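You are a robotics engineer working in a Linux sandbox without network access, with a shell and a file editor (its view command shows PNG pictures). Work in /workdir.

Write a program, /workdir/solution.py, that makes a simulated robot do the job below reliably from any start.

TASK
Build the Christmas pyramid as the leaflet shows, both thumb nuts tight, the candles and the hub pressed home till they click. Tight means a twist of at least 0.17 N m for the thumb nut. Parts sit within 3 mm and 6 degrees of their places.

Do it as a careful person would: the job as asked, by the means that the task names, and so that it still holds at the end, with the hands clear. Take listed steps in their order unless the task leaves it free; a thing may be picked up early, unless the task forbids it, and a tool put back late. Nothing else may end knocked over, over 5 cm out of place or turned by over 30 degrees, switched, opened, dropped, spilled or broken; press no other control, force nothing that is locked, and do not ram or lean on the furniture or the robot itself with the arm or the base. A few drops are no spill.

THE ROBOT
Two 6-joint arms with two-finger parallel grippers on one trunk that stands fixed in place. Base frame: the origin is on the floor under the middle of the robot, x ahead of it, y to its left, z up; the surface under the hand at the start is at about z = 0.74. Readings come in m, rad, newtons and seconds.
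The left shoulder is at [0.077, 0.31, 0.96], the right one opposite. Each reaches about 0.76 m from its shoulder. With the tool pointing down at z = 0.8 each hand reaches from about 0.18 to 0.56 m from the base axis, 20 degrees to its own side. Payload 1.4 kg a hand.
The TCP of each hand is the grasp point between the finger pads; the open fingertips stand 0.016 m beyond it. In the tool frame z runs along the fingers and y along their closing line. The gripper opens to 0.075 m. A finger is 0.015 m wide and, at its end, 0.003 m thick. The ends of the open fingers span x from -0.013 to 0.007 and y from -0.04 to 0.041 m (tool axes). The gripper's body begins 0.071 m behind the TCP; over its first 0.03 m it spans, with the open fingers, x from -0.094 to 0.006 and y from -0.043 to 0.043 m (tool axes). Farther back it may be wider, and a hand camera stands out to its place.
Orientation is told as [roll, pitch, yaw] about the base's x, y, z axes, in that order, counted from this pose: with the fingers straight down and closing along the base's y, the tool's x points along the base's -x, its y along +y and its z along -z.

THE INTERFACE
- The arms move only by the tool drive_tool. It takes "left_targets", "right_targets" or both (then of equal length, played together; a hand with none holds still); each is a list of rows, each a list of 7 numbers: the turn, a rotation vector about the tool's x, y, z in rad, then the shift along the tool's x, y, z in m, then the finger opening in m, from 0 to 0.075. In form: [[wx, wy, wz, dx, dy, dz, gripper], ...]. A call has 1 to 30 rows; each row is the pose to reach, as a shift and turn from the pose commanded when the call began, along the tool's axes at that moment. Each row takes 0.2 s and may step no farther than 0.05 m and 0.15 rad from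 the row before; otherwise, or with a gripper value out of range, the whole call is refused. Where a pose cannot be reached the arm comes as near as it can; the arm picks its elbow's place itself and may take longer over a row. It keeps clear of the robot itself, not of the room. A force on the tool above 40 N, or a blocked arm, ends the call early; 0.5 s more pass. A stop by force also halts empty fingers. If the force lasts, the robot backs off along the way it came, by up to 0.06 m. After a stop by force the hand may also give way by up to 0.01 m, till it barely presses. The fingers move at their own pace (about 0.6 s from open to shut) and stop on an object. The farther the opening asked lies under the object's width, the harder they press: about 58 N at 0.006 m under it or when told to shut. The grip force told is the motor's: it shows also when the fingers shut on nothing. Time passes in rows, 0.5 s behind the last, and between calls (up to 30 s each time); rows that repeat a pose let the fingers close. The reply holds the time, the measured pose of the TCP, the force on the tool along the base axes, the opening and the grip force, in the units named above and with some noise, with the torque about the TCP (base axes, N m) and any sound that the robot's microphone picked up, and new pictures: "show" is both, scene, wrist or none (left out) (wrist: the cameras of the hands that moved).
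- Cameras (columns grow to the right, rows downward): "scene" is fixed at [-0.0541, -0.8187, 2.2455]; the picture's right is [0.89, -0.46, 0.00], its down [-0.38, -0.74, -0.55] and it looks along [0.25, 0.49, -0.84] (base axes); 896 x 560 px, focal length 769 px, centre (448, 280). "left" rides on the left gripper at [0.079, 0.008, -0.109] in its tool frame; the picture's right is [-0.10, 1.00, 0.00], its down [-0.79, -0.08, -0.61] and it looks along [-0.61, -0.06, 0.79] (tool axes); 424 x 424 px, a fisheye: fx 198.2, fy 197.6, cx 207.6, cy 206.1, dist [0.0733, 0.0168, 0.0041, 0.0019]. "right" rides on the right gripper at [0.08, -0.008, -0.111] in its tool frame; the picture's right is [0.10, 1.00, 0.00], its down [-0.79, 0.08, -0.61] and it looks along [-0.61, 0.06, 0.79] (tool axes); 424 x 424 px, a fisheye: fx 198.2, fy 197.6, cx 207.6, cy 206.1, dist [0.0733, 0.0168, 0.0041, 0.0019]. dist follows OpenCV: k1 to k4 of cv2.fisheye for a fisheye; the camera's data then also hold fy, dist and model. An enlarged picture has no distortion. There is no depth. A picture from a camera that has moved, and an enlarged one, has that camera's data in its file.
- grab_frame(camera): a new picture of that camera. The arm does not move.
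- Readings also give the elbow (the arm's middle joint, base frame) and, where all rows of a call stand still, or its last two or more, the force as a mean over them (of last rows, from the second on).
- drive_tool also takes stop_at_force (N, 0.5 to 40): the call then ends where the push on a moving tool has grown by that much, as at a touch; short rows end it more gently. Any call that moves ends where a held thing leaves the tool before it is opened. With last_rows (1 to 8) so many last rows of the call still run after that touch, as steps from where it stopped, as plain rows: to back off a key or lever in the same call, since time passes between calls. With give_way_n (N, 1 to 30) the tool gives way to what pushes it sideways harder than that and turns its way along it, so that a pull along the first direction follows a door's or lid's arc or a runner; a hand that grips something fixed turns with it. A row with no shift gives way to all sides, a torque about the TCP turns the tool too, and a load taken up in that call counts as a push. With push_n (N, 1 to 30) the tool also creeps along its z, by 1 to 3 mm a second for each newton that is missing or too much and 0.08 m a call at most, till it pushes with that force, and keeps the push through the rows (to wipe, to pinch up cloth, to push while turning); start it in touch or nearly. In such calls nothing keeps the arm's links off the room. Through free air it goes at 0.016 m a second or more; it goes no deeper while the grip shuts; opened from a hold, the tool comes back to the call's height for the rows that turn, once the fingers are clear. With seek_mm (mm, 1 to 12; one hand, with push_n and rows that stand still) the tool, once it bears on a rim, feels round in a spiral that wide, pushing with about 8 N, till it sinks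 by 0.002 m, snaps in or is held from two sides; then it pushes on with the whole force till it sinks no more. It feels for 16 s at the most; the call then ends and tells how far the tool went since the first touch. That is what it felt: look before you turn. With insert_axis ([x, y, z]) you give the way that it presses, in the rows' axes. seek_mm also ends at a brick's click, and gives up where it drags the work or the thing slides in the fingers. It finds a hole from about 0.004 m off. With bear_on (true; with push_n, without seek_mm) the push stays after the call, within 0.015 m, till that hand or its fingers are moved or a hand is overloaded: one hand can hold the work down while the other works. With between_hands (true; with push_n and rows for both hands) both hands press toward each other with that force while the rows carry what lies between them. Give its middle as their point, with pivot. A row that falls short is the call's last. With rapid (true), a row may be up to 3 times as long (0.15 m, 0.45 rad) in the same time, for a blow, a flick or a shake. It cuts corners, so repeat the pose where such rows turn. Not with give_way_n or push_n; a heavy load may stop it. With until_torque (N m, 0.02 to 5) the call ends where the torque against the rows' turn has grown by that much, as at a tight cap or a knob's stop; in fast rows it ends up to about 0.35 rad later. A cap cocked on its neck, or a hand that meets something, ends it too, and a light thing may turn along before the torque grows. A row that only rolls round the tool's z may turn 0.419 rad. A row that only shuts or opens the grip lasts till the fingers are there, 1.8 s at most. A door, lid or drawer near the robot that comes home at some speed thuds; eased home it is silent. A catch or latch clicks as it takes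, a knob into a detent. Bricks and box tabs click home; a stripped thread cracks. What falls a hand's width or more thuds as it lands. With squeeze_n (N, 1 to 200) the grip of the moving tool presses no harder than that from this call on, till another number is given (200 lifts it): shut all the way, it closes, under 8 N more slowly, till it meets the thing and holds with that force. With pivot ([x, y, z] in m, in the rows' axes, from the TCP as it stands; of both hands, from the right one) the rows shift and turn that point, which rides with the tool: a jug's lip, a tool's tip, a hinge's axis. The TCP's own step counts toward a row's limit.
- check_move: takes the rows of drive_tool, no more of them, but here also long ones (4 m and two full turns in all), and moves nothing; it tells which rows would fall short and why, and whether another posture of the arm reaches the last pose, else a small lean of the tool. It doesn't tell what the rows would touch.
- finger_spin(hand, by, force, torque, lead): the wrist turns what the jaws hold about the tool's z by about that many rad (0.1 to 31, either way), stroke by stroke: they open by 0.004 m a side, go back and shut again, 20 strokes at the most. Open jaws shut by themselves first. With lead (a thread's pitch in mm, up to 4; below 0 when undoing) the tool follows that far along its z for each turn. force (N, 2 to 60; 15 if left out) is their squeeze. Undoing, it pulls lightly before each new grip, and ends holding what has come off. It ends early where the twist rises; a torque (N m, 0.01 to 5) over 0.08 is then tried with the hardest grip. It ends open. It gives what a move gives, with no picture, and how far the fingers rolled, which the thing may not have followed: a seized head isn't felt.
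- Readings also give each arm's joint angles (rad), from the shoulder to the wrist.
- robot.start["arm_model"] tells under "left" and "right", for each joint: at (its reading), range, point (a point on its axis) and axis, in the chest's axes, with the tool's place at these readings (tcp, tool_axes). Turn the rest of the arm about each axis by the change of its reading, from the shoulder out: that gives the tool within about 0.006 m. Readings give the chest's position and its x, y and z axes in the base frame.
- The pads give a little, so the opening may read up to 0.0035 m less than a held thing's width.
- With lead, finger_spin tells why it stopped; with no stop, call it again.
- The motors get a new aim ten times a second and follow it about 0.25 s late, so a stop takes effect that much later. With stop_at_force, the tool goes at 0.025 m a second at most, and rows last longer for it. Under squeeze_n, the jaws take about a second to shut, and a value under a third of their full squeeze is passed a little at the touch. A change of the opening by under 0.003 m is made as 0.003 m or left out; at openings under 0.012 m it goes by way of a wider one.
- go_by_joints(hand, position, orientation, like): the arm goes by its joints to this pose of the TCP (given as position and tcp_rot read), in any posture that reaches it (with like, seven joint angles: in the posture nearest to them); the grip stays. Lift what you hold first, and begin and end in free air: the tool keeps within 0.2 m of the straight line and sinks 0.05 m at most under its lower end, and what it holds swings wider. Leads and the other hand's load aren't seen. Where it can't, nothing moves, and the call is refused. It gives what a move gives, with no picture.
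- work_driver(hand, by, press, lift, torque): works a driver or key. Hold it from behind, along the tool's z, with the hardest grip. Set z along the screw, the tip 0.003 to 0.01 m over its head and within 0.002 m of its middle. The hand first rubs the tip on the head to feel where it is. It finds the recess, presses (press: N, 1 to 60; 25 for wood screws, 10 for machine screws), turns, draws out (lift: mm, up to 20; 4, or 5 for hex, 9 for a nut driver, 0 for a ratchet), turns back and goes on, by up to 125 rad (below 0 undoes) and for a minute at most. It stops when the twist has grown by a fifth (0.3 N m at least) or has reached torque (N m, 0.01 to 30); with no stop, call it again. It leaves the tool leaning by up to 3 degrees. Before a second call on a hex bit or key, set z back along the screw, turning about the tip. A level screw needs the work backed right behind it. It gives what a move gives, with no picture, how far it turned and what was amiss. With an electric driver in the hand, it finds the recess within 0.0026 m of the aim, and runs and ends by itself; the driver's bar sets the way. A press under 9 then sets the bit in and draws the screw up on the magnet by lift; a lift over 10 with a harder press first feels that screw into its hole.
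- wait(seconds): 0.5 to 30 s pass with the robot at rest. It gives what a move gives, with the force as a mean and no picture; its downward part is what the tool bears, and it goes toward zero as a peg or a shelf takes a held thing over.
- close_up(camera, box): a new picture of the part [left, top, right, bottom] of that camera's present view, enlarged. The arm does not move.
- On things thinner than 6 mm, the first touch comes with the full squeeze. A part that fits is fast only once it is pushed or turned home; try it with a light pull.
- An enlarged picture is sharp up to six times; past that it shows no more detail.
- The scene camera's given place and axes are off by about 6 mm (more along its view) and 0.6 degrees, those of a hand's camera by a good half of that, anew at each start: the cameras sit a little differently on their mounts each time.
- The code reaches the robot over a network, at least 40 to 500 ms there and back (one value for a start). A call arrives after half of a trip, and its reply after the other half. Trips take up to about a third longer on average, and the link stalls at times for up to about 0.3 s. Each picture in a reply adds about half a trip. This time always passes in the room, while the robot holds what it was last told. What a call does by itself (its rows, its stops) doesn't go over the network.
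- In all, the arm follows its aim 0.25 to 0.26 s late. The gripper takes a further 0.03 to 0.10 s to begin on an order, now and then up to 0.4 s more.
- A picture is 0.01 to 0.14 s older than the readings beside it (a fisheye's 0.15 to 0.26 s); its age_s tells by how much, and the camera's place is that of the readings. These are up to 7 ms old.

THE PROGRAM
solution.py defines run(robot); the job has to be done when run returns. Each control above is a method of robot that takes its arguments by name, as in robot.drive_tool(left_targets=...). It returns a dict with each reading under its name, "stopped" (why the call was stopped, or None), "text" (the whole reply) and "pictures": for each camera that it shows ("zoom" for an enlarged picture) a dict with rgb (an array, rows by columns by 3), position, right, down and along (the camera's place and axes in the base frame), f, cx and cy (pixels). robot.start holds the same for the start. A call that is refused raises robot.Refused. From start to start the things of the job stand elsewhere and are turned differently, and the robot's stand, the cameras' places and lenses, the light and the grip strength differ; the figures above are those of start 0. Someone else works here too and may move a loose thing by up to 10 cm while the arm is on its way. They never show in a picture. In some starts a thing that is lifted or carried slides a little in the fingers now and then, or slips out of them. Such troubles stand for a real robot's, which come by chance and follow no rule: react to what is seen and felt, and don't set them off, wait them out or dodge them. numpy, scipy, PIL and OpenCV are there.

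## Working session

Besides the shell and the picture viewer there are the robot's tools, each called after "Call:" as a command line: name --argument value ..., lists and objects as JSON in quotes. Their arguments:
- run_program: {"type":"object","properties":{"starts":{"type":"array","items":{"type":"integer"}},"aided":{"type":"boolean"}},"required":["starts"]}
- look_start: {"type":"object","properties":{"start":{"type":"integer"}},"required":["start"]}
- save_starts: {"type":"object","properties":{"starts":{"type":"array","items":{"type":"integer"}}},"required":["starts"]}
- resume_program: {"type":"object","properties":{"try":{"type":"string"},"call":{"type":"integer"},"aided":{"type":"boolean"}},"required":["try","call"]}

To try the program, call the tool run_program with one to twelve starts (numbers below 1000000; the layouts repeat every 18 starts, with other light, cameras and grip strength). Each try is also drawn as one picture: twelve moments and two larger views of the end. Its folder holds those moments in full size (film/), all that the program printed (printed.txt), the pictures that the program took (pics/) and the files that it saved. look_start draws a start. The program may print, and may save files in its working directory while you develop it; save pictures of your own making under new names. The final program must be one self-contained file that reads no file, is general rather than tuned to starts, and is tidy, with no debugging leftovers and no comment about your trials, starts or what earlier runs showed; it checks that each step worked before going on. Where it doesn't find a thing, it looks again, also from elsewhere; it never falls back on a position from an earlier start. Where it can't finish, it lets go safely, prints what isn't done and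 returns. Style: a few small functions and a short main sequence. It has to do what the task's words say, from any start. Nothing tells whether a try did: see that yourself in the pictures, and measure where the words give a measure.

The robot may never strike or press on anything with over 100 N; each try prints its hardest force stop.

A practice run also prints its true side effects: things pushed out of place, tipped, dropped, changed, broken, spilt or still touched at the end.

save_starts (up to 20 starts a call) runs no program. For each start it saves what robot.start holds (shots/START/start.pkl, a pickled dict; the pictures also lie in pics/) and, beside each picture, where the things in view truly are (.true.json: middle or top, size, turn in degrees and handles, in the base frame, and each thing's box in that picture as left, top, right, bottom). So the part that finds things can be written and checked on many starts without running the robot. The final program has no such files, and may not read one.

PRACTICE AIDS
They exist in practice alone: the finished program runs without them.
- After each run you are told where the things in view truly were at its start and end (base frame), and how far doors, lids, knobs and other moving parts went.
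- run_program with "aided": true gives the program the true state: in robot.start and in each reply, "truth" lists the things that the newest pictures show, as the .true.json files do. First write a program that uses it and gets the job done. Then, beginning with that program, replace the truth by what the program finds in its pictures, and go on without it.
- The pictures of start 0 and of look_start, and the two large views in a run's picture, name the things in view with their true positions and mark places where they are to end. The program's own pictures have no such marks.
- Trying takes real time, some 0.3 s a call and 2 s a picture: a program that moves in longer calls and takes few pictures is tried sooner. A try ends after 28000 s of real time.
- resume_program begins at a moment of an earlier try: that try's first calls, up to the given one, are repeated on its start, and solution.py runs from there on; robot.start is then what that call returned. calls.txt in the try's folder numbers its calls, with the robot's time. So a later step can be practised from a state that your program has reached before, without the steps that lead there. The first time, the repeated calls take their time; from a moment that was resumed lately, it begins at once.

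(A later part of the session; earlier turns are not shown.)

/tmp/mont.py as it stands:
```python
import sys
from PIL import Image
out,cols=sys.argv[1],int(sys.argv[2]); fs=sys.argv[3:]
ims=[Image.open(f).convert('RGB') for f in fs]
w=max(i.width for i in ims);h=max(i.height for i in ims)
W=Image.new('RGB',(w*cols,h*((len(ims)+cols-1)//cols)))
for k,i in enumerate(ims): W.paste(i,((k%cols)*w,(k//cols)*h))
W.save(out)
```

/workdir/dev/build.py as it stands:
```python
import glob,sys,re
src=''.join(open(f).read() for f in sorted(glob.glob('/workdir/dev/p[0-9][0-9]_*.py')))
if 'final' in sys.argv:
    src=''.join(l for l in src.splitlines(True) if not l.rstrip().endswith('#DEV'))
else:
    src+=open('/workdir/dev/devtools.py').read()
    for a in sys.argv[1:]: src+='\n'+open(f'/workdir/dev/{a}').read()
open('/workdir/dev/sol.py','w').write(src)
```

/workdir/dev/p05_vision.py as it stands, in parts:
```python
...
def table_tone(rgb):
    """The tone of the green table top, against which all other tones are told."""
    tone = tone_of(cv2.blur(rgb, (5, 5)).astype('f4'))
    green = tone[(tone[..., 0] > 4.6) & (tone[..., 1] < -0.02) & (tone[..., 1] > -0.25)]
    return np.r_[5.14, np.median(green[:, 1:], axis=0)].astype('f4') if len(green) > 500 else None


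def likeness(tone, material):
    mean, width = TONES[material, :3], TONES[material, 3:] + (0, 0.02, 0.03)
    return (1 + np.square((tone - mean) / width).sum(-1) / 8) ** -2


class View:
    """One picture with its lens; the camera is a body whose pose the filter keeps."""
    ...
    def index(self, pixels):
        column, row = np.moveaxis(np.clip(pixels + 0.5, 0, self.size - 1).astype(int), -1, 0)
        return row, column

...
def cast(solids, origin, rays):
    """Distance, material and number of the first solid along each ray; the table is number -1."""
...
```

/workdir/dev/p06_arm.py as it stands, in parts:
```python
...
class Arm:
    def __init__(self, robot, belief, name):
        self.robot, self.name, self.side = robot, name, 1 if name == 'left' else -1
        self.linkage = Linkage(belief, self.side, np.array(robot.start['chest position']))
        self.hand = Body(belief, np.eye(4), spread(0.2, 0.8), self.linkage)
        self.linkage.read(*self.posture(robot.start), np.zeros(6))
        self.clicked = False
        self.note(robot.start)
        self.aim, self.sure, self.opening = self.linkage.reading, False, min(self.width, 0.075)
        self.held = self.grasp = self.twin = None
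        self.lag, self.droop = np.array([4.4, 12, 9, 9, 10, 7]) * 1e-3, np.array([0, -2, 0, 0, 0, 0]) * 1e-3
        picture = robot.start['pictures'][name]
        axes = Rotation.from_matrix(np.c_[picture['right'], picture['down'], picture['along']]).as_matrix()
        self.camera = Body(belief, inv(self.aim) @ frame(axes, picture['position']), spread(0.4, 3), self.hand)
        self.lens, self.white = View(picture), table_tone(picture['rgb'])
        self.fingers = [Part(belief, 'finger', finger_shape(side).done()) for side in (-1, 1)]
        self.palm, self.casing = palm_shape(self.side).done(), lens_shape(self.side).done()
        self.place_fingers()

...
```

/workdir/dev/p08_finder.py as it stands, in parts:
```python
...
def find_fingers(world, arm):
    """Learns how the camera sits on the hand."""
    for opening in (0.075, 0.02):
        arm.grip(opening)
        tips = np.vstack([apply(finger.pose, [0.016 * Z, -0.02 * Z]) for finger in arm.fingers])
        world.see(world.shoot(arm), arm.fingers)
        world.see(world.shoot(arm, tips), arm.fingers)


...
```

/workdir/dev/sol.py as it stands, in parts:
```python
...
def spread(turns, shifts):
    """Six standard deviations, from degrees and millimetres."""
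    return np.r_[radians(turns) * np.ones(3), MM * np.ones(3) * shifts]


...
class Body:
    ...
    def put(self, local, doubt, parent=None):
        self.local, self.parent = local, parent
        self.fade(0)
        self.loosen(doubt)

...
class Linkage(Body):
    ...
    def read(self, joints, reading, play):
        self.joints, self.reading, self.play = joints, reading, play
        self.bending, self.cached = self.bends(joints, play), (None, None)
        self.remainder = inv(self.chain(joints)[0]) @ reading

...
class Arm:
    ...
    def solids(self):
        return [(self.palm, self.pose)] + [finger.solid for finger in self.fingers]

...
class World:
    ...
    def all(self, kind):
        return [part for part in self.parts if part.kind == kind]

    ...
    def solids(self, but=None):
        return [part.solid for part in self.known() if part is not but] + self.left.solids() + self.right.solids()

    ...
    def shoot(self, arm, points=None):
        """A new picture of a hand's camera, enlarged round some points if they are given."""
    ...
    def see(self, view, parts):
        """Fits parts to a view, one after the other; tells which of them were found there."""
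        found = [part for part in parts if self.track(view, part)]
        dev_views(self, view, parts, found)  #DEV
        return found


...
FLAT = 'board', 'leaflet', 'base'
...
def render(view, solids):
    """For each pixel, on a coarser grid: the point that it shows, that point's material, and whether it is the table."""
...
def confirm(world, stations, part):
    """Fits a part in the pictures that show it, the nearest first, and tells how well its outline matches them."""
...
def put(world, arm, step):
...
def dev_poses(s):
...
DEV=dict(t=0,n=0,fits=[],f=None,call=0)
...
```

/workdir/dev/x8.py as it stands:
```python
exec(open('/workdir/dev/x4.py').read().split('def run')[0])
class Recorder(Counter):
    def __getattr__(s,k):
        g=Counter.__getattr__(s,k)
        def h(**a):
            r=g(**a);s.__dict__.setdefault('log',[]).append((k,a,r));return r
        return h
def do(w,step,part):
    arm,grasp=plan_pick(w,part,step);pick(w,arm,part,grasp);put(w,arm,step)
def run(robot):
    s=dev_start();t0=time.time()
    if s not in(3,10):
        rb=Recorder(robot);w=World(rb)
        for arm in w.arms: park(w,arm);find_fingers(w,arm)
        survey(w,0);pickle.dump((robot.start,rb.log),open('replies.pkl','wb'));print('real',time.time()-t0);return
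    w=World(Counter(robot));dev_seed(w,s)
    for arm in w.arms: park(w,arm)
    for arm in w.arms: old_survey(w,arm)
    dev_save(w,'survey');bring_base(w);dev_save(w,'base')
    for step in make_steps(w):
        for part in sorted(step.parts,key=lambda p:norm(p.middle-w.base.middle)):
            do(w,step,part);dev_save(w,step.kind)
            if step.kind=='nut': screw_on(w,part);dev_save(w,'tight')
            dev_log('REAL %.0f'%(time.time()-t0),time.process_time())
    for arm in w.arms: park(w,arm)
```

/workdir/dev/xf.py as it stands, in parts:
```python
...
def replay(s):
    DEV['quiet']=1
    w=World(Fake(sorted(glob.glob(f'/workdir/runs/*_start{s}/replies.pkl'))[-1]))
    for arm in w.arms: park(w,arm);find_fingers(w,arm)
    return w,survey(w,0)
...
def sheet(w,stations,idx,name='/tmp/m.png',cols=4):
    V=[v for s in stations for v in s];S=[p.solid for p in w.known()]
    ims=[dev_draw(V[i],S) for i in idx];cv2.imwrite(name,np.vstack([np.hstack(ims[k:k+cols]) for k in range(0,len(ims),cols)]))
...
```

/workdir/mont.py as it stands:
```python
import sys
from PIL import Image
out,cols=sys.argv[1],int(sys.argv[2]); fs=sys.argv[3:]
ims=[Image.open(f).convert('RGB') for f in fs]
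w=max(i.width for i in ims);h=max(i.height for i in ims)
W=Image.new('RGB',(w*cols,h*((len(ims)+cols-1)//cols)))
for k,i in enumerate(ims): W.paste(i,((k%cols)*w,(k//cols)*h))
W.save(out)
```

```bash
cd /tmp/f; export PYTHONPATH=$PYTHONPATH:/workdir/dev; cat > c2.py <<'E'
exec(open('/workdir/dev/xf.py').read())
import sys
for s in map(int,sys.argv[1:]):
    w,S=replay(s);t=time.time();T=[]
    print(w.left.white,w.right.white)
    for k,P in dev_poses(s):
        if k in FLAT:
            p=[p for p in w.all(k) if not p.known][0];p.known=True;T.append((p,P))
            p.put(P,spread((.02,.02,3),(15,15,.1)))
    for p,P in T: print(confirm(w,S,p),DEV['shares'])
    sheet(w,S,[0,6,7,8,18,24,25,26])
    for st in (S[2],S[8]):
      for v in st:
        pts,paint,tab=render(v,w.solids());tone=v.tone[2::4,2::4]
        print([(m,np.median(tone[(paint==m)&v.free[2::4,2::4]],axis=0)) for m in (0,1,2) if (paint==m).sum()>50])
E
python3 c2.py 4
```

```text
[ 5.14 -0.04  0.05] [ 5.14 -0.13  0.06]
0.720247432768598 [0.64 0.66 0.66 0.64 0.8  0.8  0.82 0.65 0.63 0.66 0.84 0.83 0.77 0.67 0.83]
0.6232836445153571 [0.58 0.65 0.59 0.67 0.61 0.67 0.59 0.54 0.59 0.63 0.61 0.81 0.65 0.74]
0.7186489827423747 [0.83 0.86 0.82 0.84 0.86 0.79 0.8  0.68 0.83 0.8  0.79 0.47 0.44 0.38 0.44 0.55]
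[(0, array([-0.1 , -0.  ,  0.01], dtype=float32)), (1, array([-0.02,  0.12,  0.17], dtype=float32)), (2, array([-0.14,  0.21,  0.3 ], dtype=float32))]
[(0, array([-0.02, -0.12,  0.02], dtype=float32)), (1, array([0.12, 0.11, 0.16], dtype=float32)), (2, array([-0.01,  0.2 ,  0.29], dtype=float32))]
[(0, array([-0.04, -0.14,  0.02], dtype=float32)), (1, array([0.07, 0.12, 0.17], dtype=float32))]
[(0, array([ 0.05,  0.07, -0.  ], dtype=float32)), (1, array([0.08, 0.25, 0.16], dtype=float32)), (2, array([-0.08,  0.34,  0.3 ], dtype=float32))]
[(0, array([ 0.12, -0.  , -0.  ], dtype=float32)), (1, array([0.15, 0.25, 0.15], dtype=float32))]
[(0, array([0.14, 0.  , 0.01], dtype=float32)), (1, array([0.24, 0.25, 0.15], dtype=float32)), (2, array([0.06, 0.34, 0.3 ], dtype=float32))]
```

View /tmp/m.png

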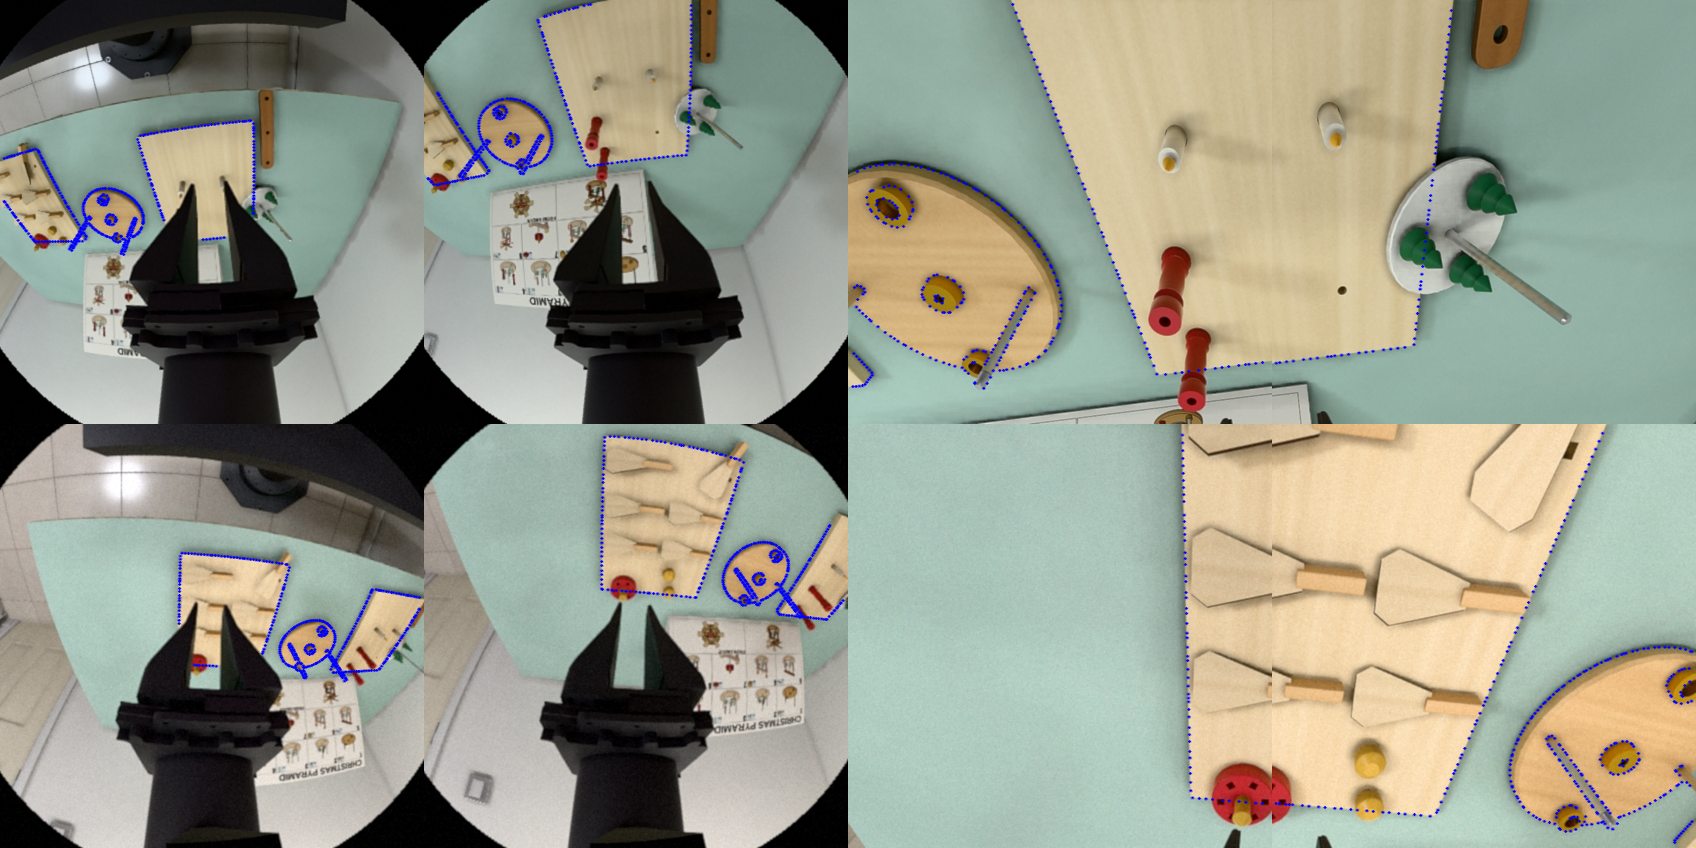

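```bash
cd /workdir/dev; export PYTHONPATH=$PYTHONPATH:/workdir/dev; python3 - <<'E'
p='p05_vision.py';s=open(p).read()
a=s.index("    green = tone[(tone");b=s.index("def likeness")
s=s[:a]+'''    bright = tone[tone[..., 0] > 4.6]
    green = bright[bright[:, 1] < np.percentile(bright[:, 1], 5) + 0.045]
    return np.r_[5.14, np.median(green[:, 1:], axis=0)].astype('f4')


'''+s[b:]
open(p,'w').write(s)
p='p06_arm.py';s=open(p).read()
s=s.replace("self.lens, self.white = View(picture), table_tone(picture['rgb'])","self.lens, self.white = View(picture), 0")
open(p,'w').write(s)
p='p08_finder.py';s=open(p).read()
s=s.replace('''        world.see(world.shoot(arm), arm.fingers)
''','''        view = world.shoot(arm)
        view.white = arm.white = table_tone(view.rgb)
        world.see(view, arm.fingers)
''').replace('"""Learns how the camera sits on the hand."""','"""Learns how the camera sits on the hand, and its colour cast."""')
open(p,'w').write(s)
E
python3 build.py x8.py; cd /tmp/f; cat > c4.py <<'E'
exec(open('/workdir/dev/xf.py').read())
import sys
for s in map(int,sys.argv[1:]):
    w,S=replay(s);t=time.time();T=[]
    for k,P in dev_poses(s):
        if k in FLAT:
            p=[p for p in w.all(k) if not p.known][0];p.known=True;T.append((p,P))
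            p.put(P,spread((.02,.02,3),(15,15,.1)))
    c=np.array([confirm(w,S,p) for p,P in T]);o=[]
    for st in (S[2],S[8]):
      for v in st[2:]:
        pts,paint,tab=render(v,w.solids());tone=v.tone[2::4,2::4]
        o+=[np.median(tone[(paint==m)&v.free[2::4,2::4]],axis=0)[1:] for m in (0,1,2) if (paint==m).sum()>50]
    print(s,c,w.left.white[1:],w.right.white[1:],*o)
E
python3 c4.py 0 1 2 21 4 5 6 7 8 > a.txt & python3 c4.py 9 28 11 12 13 14 15 16 17 > b.txt; wait; cat a.txt b.txt
```

```text
0 [0.79 0.81 0.77] [-0.14  0.06] [-0.14  0.05] [-0. -0.] [0.25 0.15] [0.01 0.01] [0.26 0.16] [0.34 0.28]
1 [0.79 0.78 0.77] [-0.11  0.09] [-0.15  0.06] [-0. -0.] [0.25 0.16] [0.   0.01] [0.25 0.15] [0.35 0.31]
2 [0.79 0.75 0.79] [-0.12  0.08] [-0.12  0.07] [-0. -0.] [0.25 0.16] [0.   0.01] [0.25 0.15] [0.34 0.29]
21 [0.77 0.81 0.74] [-0.1  0.1] [-0.12  0.09] [-0. -0.] [0.25 0.16] [0.01 0.01] [0.25 0.15] [0.34 0.28]
4 [0.79 0.81 0.77] [-0.17  0.07] [-0.13  0.06] [-0. -0.] [0.25 0.16] [0.   0.01] [0.25 0.15] [0.34 0.29]
5 [0.8  0.82 0.78] [-0.18  0.08] [-0.14  0.05] [-0. -0.] [0.25 0.16] [0.01 0.01] [0.25 0.16] [0.34 0.29]
6 [0.78 0.79 0.79] [-0.11  0.09] [-0.12  0.08] [ 0. -0.] [0.25 0.15] [0.01 0.02] [0.25 0.15]
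7 [0.81 0.84 0.77] [-0.15  0.06] [-0.1  0.1] [-0. -0.] [0.25 0.16] [0.01 0.01] [0.25 0.15] [0.34 0.29]
8 [0.79 0.78 0.75] [-0.07  0.13] [-0.1  0.1] [-0. -0.] [0.25 0.16] [0.   0.01] [0.25 0.14] [0.33 0.27]
9 [0.78 0.81 0.76] [-0.09  0.12] [-0.09  0.11] [-0. -0.] [0.25 0.15] [0.01 0.01] [0.2  0.13] [0.32 0.29]
28 [0.78 0.79 0.74] [-0.06  0.13] [-0.13  0.07] [-0. -0.] [0.25 0.16] [0.01 0.01] [0.25 0.16] [0.34 0.29]
11 [0.79 0.77 0.8 ] [-0.13  0.08] [-0.19  0.03] [-0. -0.] [0.25 0.15] [0.   0.01] [0.25 0.16] [0.34 0.29]
12 [0.8  0.71 0.72] [-0.1   0.09] [-0.14  0.07] [-0.  0.] [0.24 0.15] [0.01 0.01] [0.25 0.16] [0.34 0.27]
13 [0.8  0.72 0.79] [-0.1   0.09] [-0.12  0.06] [-0.01 -0.  ] [0.01 0.01] [0.25 0.16] [0.34 0.27]
14 [0.8  0.76 0.82] [-0.12  0.1 ] [-0.11  0.09] [-0. -0.] [0.25 0.15] [0.   0.01] [0.25 0.15] [0.34 0.29]
15 [0.77 0.82 0.77] [-0.09  0.11] [-0.13  0.09] [-0. -0.] [0.25 0.16] [0.01 0.01] [0.21 0.14] [0.34 0.3 ]
16 [0.8  0.76 0.77] [-0.12  0.09] [-0.1  0.1] [ 0. -0.] [0.12 0.14] [0.01 0.02] [0.24 0.14] [0.34 0.3 ]
17 [0.81 0.8  0.77] [-0.15  0.09] [-0.12  0.1 ] [-0. -0.] [0.25 0.16] [0.01 0.01] [0.21 0.15] [0.33 0.28]
```

```bash
cd /workdir/dev; cat refit.py; grep -n "vane" ../runs/030_start10/dev.log | head -60
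```

```text
"""python3 refit.py kinds(comma) rundirs... : refits numeric literals of the shape functions on logged views"""
import sys,ast,copy
import sol
from sol import *
kinds=sys.argv[1].split(',');src=open('/workdir/dev/p03_parts.py').read();tree=ast.parse(src)
funcs={f.name[:-6]:f for f in tree.body if isinstance(f,ast.FunctionDef)}
def consts(f): return [n for n in ast.walk(f) if isinstance(n,ast.Constant) and type(n.value) in(int,float)]
class Fast(Shape):
    def cover(s,*a): pass
def build(k,fast=True):
    g=dict(sol.__dict__)
    if fast: g['Shape']=Fast
    exec(compile(ast.Module([funcs[k]],[]),'x','exec'),g);s=g[k+'_shape']()
    return np.vstack(s.edges)[:,:3] if fast else s.done()
SEATS=dict(turntable=[(0,0,18)],candle=[(0,62,18.5),(0,-62,18.5)],column=[(62,0,58.6),(-62,0,58.6)],bar=[(0,0,106.6)])
TIE=dict(turntable=((2,2,99),(.2,.2,.1)),candle=((.7,.7,99),(.15,.15,.1)),column=((.4,.4,99),(.3,.3,.1)),bar=((.2,.2,.4),(.3,.3,.1)))
par=[]
for k in kinds:
    p0=build(k)
    for n in consts(funcs[k]):
        v=n.value
        if v==0 or (k,abs(v)) in eval(os.environ.get('FIX','[]')): continue
        n.value=v+1e-4
        try:
            p=build(k);ok=p.shape==p0.shape and 1e-9<np.abs(p-p0).max()<3e-7
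        except Exception: ok=False
        n.value=v
        if ok: par.append((k,n,v))
def views():
    for d in sys.argv[2:]:
        f=open(d+'/views.pkl','rb')
        while 1:
            try: v=pickle.load(f)
            except EOFError: break
            if v['bend'] is None: yield v
V=list(views());print(len(V),'views',len(par),'params')
HAND={s:(palm_shape(s).done(),) for s in(-1,1)};FING=[finger_shape(s).done() for s in(-1,1)]
class Cam: pass
for it in range(4):
    shapes=dict(SHAPES);D={}
    for k in kinds:
        shapes[k]=build(k,False);p0=build(k);D[k]=np.zeros((len(p0),3,len(par)))
        for j,(kk,n,v) in enumerate(par):
            if kk==k:
                n.value+=1e-4;p=build(k);n.value-=1e-4
                if p.shape==p0.shape: D[k][...,j]=(p-p0)/1e-4
    H=np.eye(len(par))/.7**2;g=np.array([(v-n.value)/.7**2 for _,n,v in par]);rms={k:[] for k in kinds}
    for v in V:
        view=View(dict(rgb=cv2.imdecode(v['png'],1),f=v['focal'][0],fy=v['focal'][1],cx=v['centre'][0]+.5,cy=v['centre'][1]+.5),Cam(),v['white']);view.camera.pose=v['cam']
        P=v['parts'];use=[i for i,(k,p,f) in enumerate(P) if f and k in kinds]
        if not use: continue
        for inner in range(2):
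            solids=[(shapes[k],p) for k,p,_ in P]+[x for s,p,f in v['hands'] for x in[(HAND[s][0],p),*zip(FING,f)]]
            n=6*len(use);A=np.zeros((n+len(par),)*2);b=np.zeros(n+len(par))
            for u,i in enumerate(use):
                k,p,_=P[i];sl=slice(6*u,6*u+6);A[sl,sl]+=np.diag(spread(3,5)**-2.)
                o=Outline(view,shapes[k],p,solids)
                if len(o.rows)>10:
                    place,st=o.edges(5);m=st*np.exp(-.5*(place/np.maximum(1.3,.25e-3*o.scale[:,None]))**2);tot=m.sum(1);off=(m*place).sum(1)/(tot+1e-9)
                    wt=tot/(tot+.03)/((.4**2+(.06e-3*o.scale)**2)*max(1,len(off)/60))
                    J=np.zeros((len(off),len(b)));J[:,sl]=o.rows;J[:,n:]=np.einsum('ni,nij->nj',o.rows[:,3:],D[k][o.index])
                    A+=J.T*wt@J;b+=J.T@(wt*off)
                    if inner: rms[k].append(np.average(tot/(tot+.06)))
                hosts=[j for j,h in enumerate(use) if P[h][0]=='base']
                if hosts and k in SEATS:
                    Bp=P[use[hosts[0]]][1]
                    for s in SEATS[k]:
                        r=inv(Bp@shift(np.array(s)*MM))@p
                        if norm(r[:3,3])<.004 and not any(norm(p[:3,3]-hp[:3,3])<.1 and abs((inv(hp)@p)[1,3])<.001 and abs(norm((f[0]-f[1])[:3,3])-dict(turntable=.005,candle=.011,column=.019,bar=.023)[k])<.003 for _,hp,f in v['hands']):
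                            sym=max(SYMMETRIES[k],key=lambda S:np.trace(r@S));L=np.zeros((6,len(b)));ad=adjoint(inv(Bp@shift(np.array(s)*MM)))
                            L[:,sl]=ad@adjoint(p);L[:,6*hosts[0]:6*hosts[0]+6]=-ad@adjoint(Bp);W=np.diag(spread(*map(np.array,TIE[k]))**-2.)
                            A+=L.T@W@L;b-=L.T@W@twist_of(r@sym)
            x=np.linalg.solve(A[:n,:n],b[:n])
            for u,i in enumerate(use): P[i]=(P[i][0],P[i][1]@frame(rotation(x[6*u:6*u+3]),x[6*u+3:6*u+6]),True)
        K=A[n:,:n]@inv(A[:n,:n]);H+=A[n:,n:]-K@A[:n,n:];g+=b[n:]-K@b[:n]
    d=np.linalg.solve(H,g);sd=np.sqrt(np.diag(inv(H)))
    for (k,n,v),x in zip(par,d): n.value+=float(x)
    print(it,{k:(len(r),round(float(np.mean(r)),3)) for k,r in rms.items() if r},np.abs(d).max())
lines=src.split('\n')
for (k,n,v),s in sorted(zip(par,sd),key=lambda t:(t[0][1].lineno,-t[0][1].col_offset)):
    l=lines[n.lineno-1];lines[n.lineno-1]=l[:n.end_col_offset]+'>%.2f%s'%(n.value,'?' if s>.15 else '')+l[n.end_col_offset:]
for k in kinds: print('\n'.join(lines[funcs[k].lineno-1:funcs[k].end_lineno]))
12:12 see v001 boar 0.84/126 s1.7 d9.5/2.9 | boar 0.76/30 s1.0 d3.7/0.6 | base 0.81/209 s1.6 d1.8/0.2 | fing 0.73/61 s2.6 d5.2/0.6 | fing 0.79/66 s2.2 d0.4/0.6 | turn 0.88/211 s0.9 d0.7/0.6 | bar 0.88/105 s1.2 d1.3/0.7 | hub 0.77/37 s3.0 d2.2/1.3 | colu 0.86/54 s0.6 d0.2/0.4 | colu 0.83/34 s1.5 d1.1/0.5 | vane 0.66/49 s1.0 d0.9/0.4 | vane 0.71/50 s1.1 d1.0/0.4 | vane 0.66/23 s1.9 d1.5/0.6 | vane 0.57/50 s1.6 d0.7/1.3 | vane 0.68/36 s2.8 d2.2/1.1 | cand 0.83/26 s0.9 d0.8/0.3 | cand 0.87/25 s0.4 d0.3/0.2 | nut 0.85/22 s0.7 d0.5/0.3 | nut 0.87/18 s1.8 d1.4/0.3
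22:20 see v005 boar 0.86/57 s0.3 d0.7/0.1 | boar 0.81/85 s2.0 d1.6/0.1 | base 0.77/214 s1.3 d0.8/0.1 | fing 0.81/52 s1.9 d0.4/0.1 | fing 0.77/54 s1.8 d0.4/0.1 | turn 0.84/172 s1.8 d1.3/0.3 | hub 0.76/46 s2.1 d1.2/0.6 | colu 0.87/67 s1.1 d0.3/0.2 | colu 0.85/56 s0.5 d0.3/0.2 | vane 0.65/70 s1.8 d0.7/0.8 | vane 0.75/48 s1.5 d0.8/1.0 | vane 0.66/54 s2.6 d1.0/0.6 | vane 0.71/41 s3.0 d0.5/1.5 | vane 0.53/56 s1.5 d0.8/0.4 | vane 0.69/37 s1.8 d0.9/0.8 | cand 0.73/33 s0.7 d0.3/0.2 | nut 0.83/27 s1.0 d0.3/0.5 | nut 0.87/10 s0.7 d0.4/0.1
37:34 see v008 boar 0.79/35 s1.8 d49.8/3.9 | boar 0.85/110 s1.6 d9.0/0.5 | base 0.81/218 s2.7 d1.0/0.4 | fing 0.81/65 s3.3 d6.0/1.1 | fing 0.78/54 s6.9 d3.5/0.8 | turn 0.75/110 s0.7 d0.5/0.1 | hub 0.77/66 s6.0 d4.8/0.4 | colu 0.81/41 s1.0 d0.3/0.2 | colu 0.87/39 s0.5 d0.2/0.0 | vane 0.69/92 s4.3 d1.5/0.4 | vane 0.71/94 s2.7 d2.1/0.6 | vane 0.57/82 s0.6 d0.3/0.1 | vane 0.57/81 s3.4 d2.5/0.8 | vane 0.63/70 s2.4 d1.4/0.6 | vane 0.67/68 s4.9 d3.0/0.5 | cand 0.89/26 s0.9 d0.4/0.1 | nut 0.87/25 s2.3 d1.5/0.6 | nut 0.88/25 s1.5 d0.8/0.2
42:38 see v010 boar 0.89/100 s1.2 d2.5/0.4 | base 0.75/83 s2.4 d2.3/0.5 | fing 0.90/46 s2.8 d0.8/0.3 | fing 0.88/51 s3.3 d0.7/0.3 | hub 0.81/86 s4.1 d2.3/0.5 | vane 0.54/63 s1.3 d0.2/0.3 | vane 0.69/93 s0.7 d0.2/0.3 | vane 0.51/65 s0.3 d0.1/0.1 | vane 0.58/87 s2.1 d0.7/0.2 | vane 0.57/70 s2.3 d0.6/0.2 | vane 0.67/80 s2.2 d0.8/0.3 | nut 0.89/25 s0.7 d0.3/0.1 | nut 0.89/24 s0.6 d0.2/0.1
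47:42 see v012 boar 0.87/91 s1.1 d1.7/0.2 | boar 0.90/46 s1.5 d2.0/0.2 | base 0.81/209 s2.5 d1.5/0.2 | fing 0.83/52 s2.0 d0.6/0.1 | fing 0.86/50 s2.3 d0.4/0.1 | turn 0.73/110 s0.7 d0.1/0.2 | bar 0.91/79 s2.0 d0.7/1.0 | hub 0.78/55 s3.1 d1.5/0.2 | colu 0.83/39 s1.3 d0.4/0.3 | colu 0.88/38 s0.3 d0.1/0.0 | vane 0.74/74 s1.6 d0.4/0.3 | vane 0.69/104 s3.0 d0.7/0.3 | vane 0.66/22 s2.9 d0.8/1.4 | vane 0.69/97 s1.0 d0.3/0.3 | vane 0.69/59 s2.9 d0.6/0.6 | cand 0.86/22 s1.1 d0.4/0.3 | cand 0.87/20 s1.1 d0.4/0.1 | nut 0.87/26 s0.9 d0.1/0.5 | nut 0.89/29 s0.7 d0.1/0.4
51:46 see v013 boar 0.75/28 s0.6 d1.5/0.1 | boar 0.85/56 s2.3 d2.0/0.2 | base 0.86/79 s0.5 d0.2/0.0 | fing 0.78/53 s1.9 d0.5/0.1 | fing 0.70/53 s2.2 d0.4/0.1 | turn 0.86/46 s0.9 d0.3/0.2 | hub 0.81/121 s4.5 d1.6/0.3 | colu 0.87/44 s0.5 d0.2/0.1 | vane 0.79/88 s5.3 d1.7/1.1 | vane 0.62/103 s1.7 d0.2/0.5 | vane 0.71/104 s1.4 d0.3/0.5 | nut 0.88/36 s0.7 d0.1/0.5 | nut 0.90/33 s0.8 d0.2/0.4
55:50 see v014 boar 0.87/113 s1.9 d1.9/0.2 | base 0.75/111 s1.5 d1.0/0.1 | fing 0.89/51 s1.7 d0.5/0.1 | fing 0.88/52 s2.4 d0.4/0.1 | hub 0.81/76 s1.8 d0.9/0.2 | vane 0.67/94 s1.7 d0.5/0.2 | vane 0.67/103 s1.0 d0.3/0.1 | vane 0.60/83 s1.4 d0.3/0.1 | vane 0.57/90 s1.7 d0.4/0.1 | vane 0.60/74 s1.3 d0.3/0.1 | vane 0.66/80 s1.3 d0.3/0.1 | nut 0.88/28 s0.5 d0.1/0.2 | nut 0.85/26 s1.0 d0.2/0.1
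1121:908 plan vane right 1.05 (15.2 -0.0 19.8 mm | -173.9 0.0 46.6 deg)
1125:913 see v118 vane 0.76/138 s3.6 d1.4/1.2
1128:914 see v119 vane 0.75/142 s1.5 d0.8/0.2
1135:920 see v120 vane 0.75/123 s1.3 d0.9/0.9
1137:920 put vane 0.84 [-0.83 -0.26 -0.49 -0.3   0.95  0.01  0.46  0.15 -0.87]
1141:925 see v121 base 0.78/13 s1.0 d1.0/0.1 | turn 0.85/82 s1.4 d0.7/0.2 | bar 0.75/52 s3.3 d0.4/0.4 | hub 0.82/100 s0.5 d0.1/0.1 | colu 0.84/20 s3.6 d0.6/0.1 | colu 0.82/53 s1.5 d0.2/0.1 | cand 0.83/45 s1.8 d0.2/0.1 | nut 0.82/140 s1.1 d0.2/0.0 | nut 0.80/127 s2.2 d0.3/0.1 | vane 0.86/120 s1.0 d0.1/0.1
1144:927 see v122 base 0.84/39 s2.2 d1.3/0.2 | turn 0.79/97 s1.1 d0.2/0.0 | bar 0.71/50 s2.2 d0.3/0.2 | hub 0.83/114 s0.9 d0.3/0.0 | colu 0.85/28 s4.6 d0.6/0.2 | colu 0.82/62 s1.0 d0.1/0.3 | cand 0.81/15 s0.8 d0.1/0.0 | cand 0.82/98 s0.8 d0.0/0.1 | nut 0.82/137 s1.4 d0.1/0.0 | nut 0.79/115 s1.1 d0.1/0.1 | vane 0.86/121 s0.9 d0.0/0.1
1148:930 PECK vane 0 [ 0.71  0.02 -7.77]
1151:931 see v123 base 0.81/63 s1.6 d1.0/0.2 | turn 0.75/76 s1.9 d0.3/0.2 | bar 0.74/46 s1.4 d0.2/0.2 | hub 0.83/104 s5.2 d0.7/0.4 | colu 0.87/43 s4.1 d0.6/0.2 | colu 0.80/73 s2.3 d0.3/0.2 | cand 0.86/16 s0.8 d0.1/0.0 | cand 0.80/78 s1.8 d0.1/0.4 | nut 0.81/139 s3.6 d0.3/0.1 | nut 0.78/100 s0.5 d0.1/0.0 | vane 0.85/115 s1.0 d0.0/0.1
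1156:934 see v124 base 0.84/67 s1.4 d1.2/0.2 | turn 0.69/68 s1.5 d0.3/0.1 | bar 0.77/54 s2.5 d0.5/0.3 | hub 0.83/160 s2.5 d0.5/0.2 | colu 0.82/57 s2.8 d0.5/0.1 | colu 0.81/73 s0.4 d0.1/0.0 | cand 0.82/31 s1.2 d0.1/0.1 | cand 0.81/75 s1.5 d0.2/0.2 | nut 0.82/145 s0.7 d0.1/0.0 | nut 0.78/110 s1.3 d0.2/0.0 | vane 0.86/118 s3.1 d1.0/2.5
1157:934 LEFT vane (-1.5 0.1 0.7 mm | -0.5 2.8 0.9 deg) True False
1158:934 SAVED call 539 vane
1160:934 plan vane right 0.71 (11.6 -0.0 18.7 mm | -178.5 0.0 23.5 deg)
1164:940 see v125 vane 0.75/145 s2.6 d1.5/1.2
1167:942 see v126 vane 0.74/150 s1.5 d0.7/0.3
1174:947 see v127 vane 0.72/130 s0.9 d0.6/0.6
1176:947 put vane 0.52 [-0.21 -0.94 -0.26 -0.98  0.22 -0.    0.06  0.25 -0.97]
1180:951 see v128 base 0.84/99 s0.9 d1.2/0.1 | turn 0.80/19 s1.5 d0.4/0.1 | hub 0.83/89 s1.8 d0.4/0.3 | colu 0.86/42 s2.4 d0.6/0.1 | vane 0.84/111 s1.8 d0.3/0.2 | cand 0.88/24 s0.5 d0.0/0.0 | cand 0.82/68 s1.0 d0.1/0.2 | vane 0.87/111 s0.2 d0.0/0.0
1183:953 see v129 base 0.84/97 s1.4 d0.7/0.1 | turn 0.84/31 s1.8 d0.2/0.1 | hub 0.85/82 s1.5 d0.3/0.2 | colu 0.88/28 s2.8 d0.5/0.0 | vane 0.84/110 s1.5 d0.2/0.1 | cand 0.88/16 s0.7 d0.1/0.1 | cand 0.81/68 s0.8 d0.1/0.2 | vane 0.80/105 s0.5 d0.1/0.0
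1187:956 PECK vane 0 [0.83 0.03 0.11]
1190:957 see v130 base 0.80/99 s1.7 d1.0/0.1 | turn 0.87/36 s2.0 d0.2/0.2 | hub 0.86/82 s1.5 d0.4/0.2 | colu 0.89/19 s1.5 d0.3/0.0 | vane 0.84/109 s1.2 d0.0/0.1 | cand 0.87/19 s0.2 d0.0/0.0 | cand 0.83/67 s0.3 d0.0/0.1 | vane 0.83/111 s0.2 d0.0/0.0
1194:960 PECK vane 1 [ 0.32  0.58 -5.67]
1197:961 see v131 base 0.84/92 s0.5 d0.3/0.1 | turn 0.86/43 s1.5 d0.3/0.1 | hub 0.86/74 s2.3 d0.5/0.2 | colu 0.81/23 s1.3 d0.2/0.1 | vane 0.81/88 s1.2 d0.2/0.1 | cand 0.88/17 s1.6 d0.2/0.2 | cand 0.83/70 s0.3 d0.0/0.2 | vane 0.80/107 s0.5 d0.0/0.0
1202:964 see v132 base 0.83/110 s0.7 d0.4/0.1 | turn 0.90/70 s2.4 d0.3/0.2 | hub 0.85/120 s1.1 d0.3/0.1 | colu 0.64/23 s2.6 d0.5/0.0 | vane 0.84/113 s1.2 d0.1/0.1 | cand 0.85/19 s1.3 d0.2/0.2 | cand 0.83/72 s0.6 d0.1/0.0 | nut 0.86/16 s2.3 d0.4/0.1 | vane 0.84/111 s2.1 d0.3/2.1
1203:964 LEFT vane (-1.0 0.2 1.3 mm | 0.3 2.2 0.1 deg) True False
1204:964 SAVED call 560 vane
1206:964 plan vane right 1.72 (9.0 0.0 19.0 mm | 0.0 180.0 0.0 deg)
1211:974 see v133 vane 0.70/124 s6.6 d2.1/2.5
1214:976 see v134 vane 0.66/117 s1.8 d0.2/0.3
1221:981 see v135 vane 0.61/38 s1.1 d0.9/0.5
1223:981 put vane 1.30 [ 0.75 -0.67 -0.01 -0.67 -0.75 -0.01 -0.01  0.01 -1.  ]
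1228:993 see v136 base 0.84/24 s1.1 d1.4/0.2 | turn 0.85/96 s2.9 d0.5/0.5 | bar 0.84/34 s1.6 d0.1/0.3 | hub 0.83/201 s4.8 d1.1/0.4 | colu 0.72/52 s2.4 d0.3/0.1 | colu 0.72/19 s1.8 d0.4/0.0 | vane 0.76/124 s1.9 d0.5/0.1 | vane 0.86/99 s2.1 d0.4/0.5 | nut 0.87/71 s1.1 d0.1/0.1 | nut 0.82/122 s3.3 d0.4/0.1 | vane 0.68/30 s2.1 d0.8/0.4
1231:995 see v137 base 0.86/21 s1.4 d0.8/0.1 | turn 0.87/105 s3.3 d0.3/0.3 | bar 0.84/40 s3.5 d0.5/0.4 | hub 0.83/192 s4.3 d0.8/0.3 | colu 0.71/51 s1.8 d0.2/0.1 | colu 0.76/41 s3.0 d0.5/0.1 | vane 0.76/124 s1.5 d0.2/0.1 | vane 0.84/109 s0.9 d0.2/0.1 | nut 0.86/81 s0.6 d0.1/0.0 | nut 0.85/120 s2.4 d0.2/0.1 | vane 0.58/29 s1.1 d0.1/0.3
1235:998 PECK vane 0 [ 1.1  -0.72 -4.76]
1237:999 see v138 base 0.90/33 s3.2 d1.9/0.3 | turn 0.88/111 s3.2 d0.3/0.2 | bar 0.87/40 s3.4 d0.7/0.2 | hub 0.81/178 s2.8 d0.4/0.1 | colu 0.68/55 s2.2 d0.3/0.0 | colu 0.71/47 s1.8 d0.3/0.1 | vane 0.75/123 s0.8 d0.1/0.0 | vane 0.81/112 s1.2 d0.2/0.1 | nut 0.86/92 s2.8 d0.3/0.1 | nut 0.85/117 s2.6 d0.3/0.0 | vane 0.66/13 s0.4 d0.0/0.1
1241:1001 see v139 base 0.89/35 s2.8 d1.0/0.2 | turn 0.87/115 s2.6 d0.3/0.1 | bar 0.84/42 s3.0 d0.4/0.1 | hub 0.81/179 s0.8 d0.1/0.0 | colu 0.73/49 s1.5 d0.2/0.1 | colu 0.73/46 s2.0 d0.3/0.1 | vane 0.76/118 s2.3 d0.2/0.1 | vane 0.82/112 s1.0 d0.1/0.1 | nut 0.85/93 s2.5 d0.3/0.0 | nut 0.85/118 s2.1 d0.2/0.0 | vane 0.56/14 s0.2 d0.0/0.0
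1246:1004 see v140 base 0.88/46 s1.3 d1.2/0.2 | turn 0.88/123 s2.4 d0.3/0.2 | bar 0.86/36 s1.6 d0.5/0.1 | hub 0.83/183 s3.8 d0.7/0.3 | colu 0.72/50 s1.5 d0.3/0.1 | colu 0.75/39 s2.3 d0.4/0.1 | vane 0.77/121 s0.9 d0.2/0.0 | vane 0.88/108 s0.6 d0.1/0.1 | nut 0.86/69 s0.9 d0.1/0.0 | nut 0.86/119 s1.0 d0.1/0.0 | vane 0.79/68 s2.6 d0.4/2.5
1247:1004 LEFT vane (-1.8 -0.1 1.1 mm | 0.1 2.6 -0.0 deg) True False
1248:1004 SAVED call 582 vane
1250:1004 plan vane right 10.14 (9.0 0.0 19.0 mm | 180.0 -0.0 0.0 deg)
1254:1011 see v141 vane 0.68/128 s1.4 d0.8/0.7
1257:1013 see v142 vane 0.64/128 s1.0 d0.3/0.2
1264:1018 see v143 vane 0.66/117 s0.8 d0.5/0.7
```

```bash
cd /workdir/runs/030_start10; python3 /workdir/mont.py /tmp/m.png 4 v118.jpg v120.jpg v122.jpg v124.jpg v125.jpg v127.jpg v133.jpg v135.jpg v137.jpg v140.jpg v141.jpg v143.jpg; cd /workdir/dev;  export PYTHONPATH=$PYTHONPATH:/workdir/dev; python3 refit.py vane,hub,nut ../runs/030_start10
```

```text
133 views 55 params
0 {'vane': (41, 0.785), 'hub': (22, 0.826), 'nut': (70, 0.844)} 0.8487971128473528
1 {'vane': (41, 0.784), 'hub': (22, 0.825), 'nut': (70, 0.842)} 0.41237560318910643
2 {'vane': (41, 0.78), 'hub': (22, 0.826), 'nut': (70, 0.843)} 0.5040655530286493
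3 {'vane': (41, 0.782), 'hub': (22, 0.828), 'nut': (70, 0.843)} 0.3660246774220722
def vane_shape():
    shape = Shape(1.5, 2).box(-4>3.85?, 37.5>37.81?, -4.35>4.41, 4.35>4.43, 0, 16.1>16.05, BEECH)
    shape.loft([rectangle(-w, w, -w, w, z) for w, z in ((2>2.00?, -11>11.00?), (2.8>2.95, -9.8>10.84?), (2.8>2.98?, 0))], BEECH)
    blade = [(33.8>33.99?, -7>7.03?), (80>79.93?, -20>20.06?), (90>89.99?, -14>13.91?), (90>89.86?, 14>14.15?), (80>79.80?, 20>20.16?), (33.8>33.84?, 7>6.94?)]
    pitch = frame(rotation(X * pi / 6>5.97), 12>12.04? * Z)
    return shape.loft([apply(pitch, np.c_[blade, [z] * 6]) for z in (-1.5>1.55?, 1.5>1.44?)], PINE, DARK, creases=(0, 1))
def hub_shape():
    shape = Shape(1).lathe([(27>26.94, 0), (27>27.04, 16.2>16.31), (26>26.02?, 17.2>17.46?)], RED, sides=48)
    for k in range(6):
        shape.hole(apply(turn(Z * k * pi / 3), rectangle(15.85>15.93, 22.15>22.25, -3.15>3.20, 3.15>3.16, 17.2>17.42)), Z, RED)
    shape.lathe([(6.5>6.43, 17.2>17.24), (6.5>6.79, 35>34.88?), (7.9>7.81, 40.1>40.51?), (0.5>1.15, 50>49.36?)], GOLD)
    return shape.hole(circle(3>3.00?, sides=16), -Z, RED)
def nut_shape():
    shape = Shape(1, 2).lathe([(7.6>7.92, 0), (7.6>8.39, 3>3.24), (12.3>12.26, 7.2>7.21), (12.3>12.28, 18.8>18.73), (6>5.97, 25>25.01)], GOLD, creases=(0, 4))
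    return shape.hole(circle(3>3.00?, sides=16), -Z, GOLD)
```

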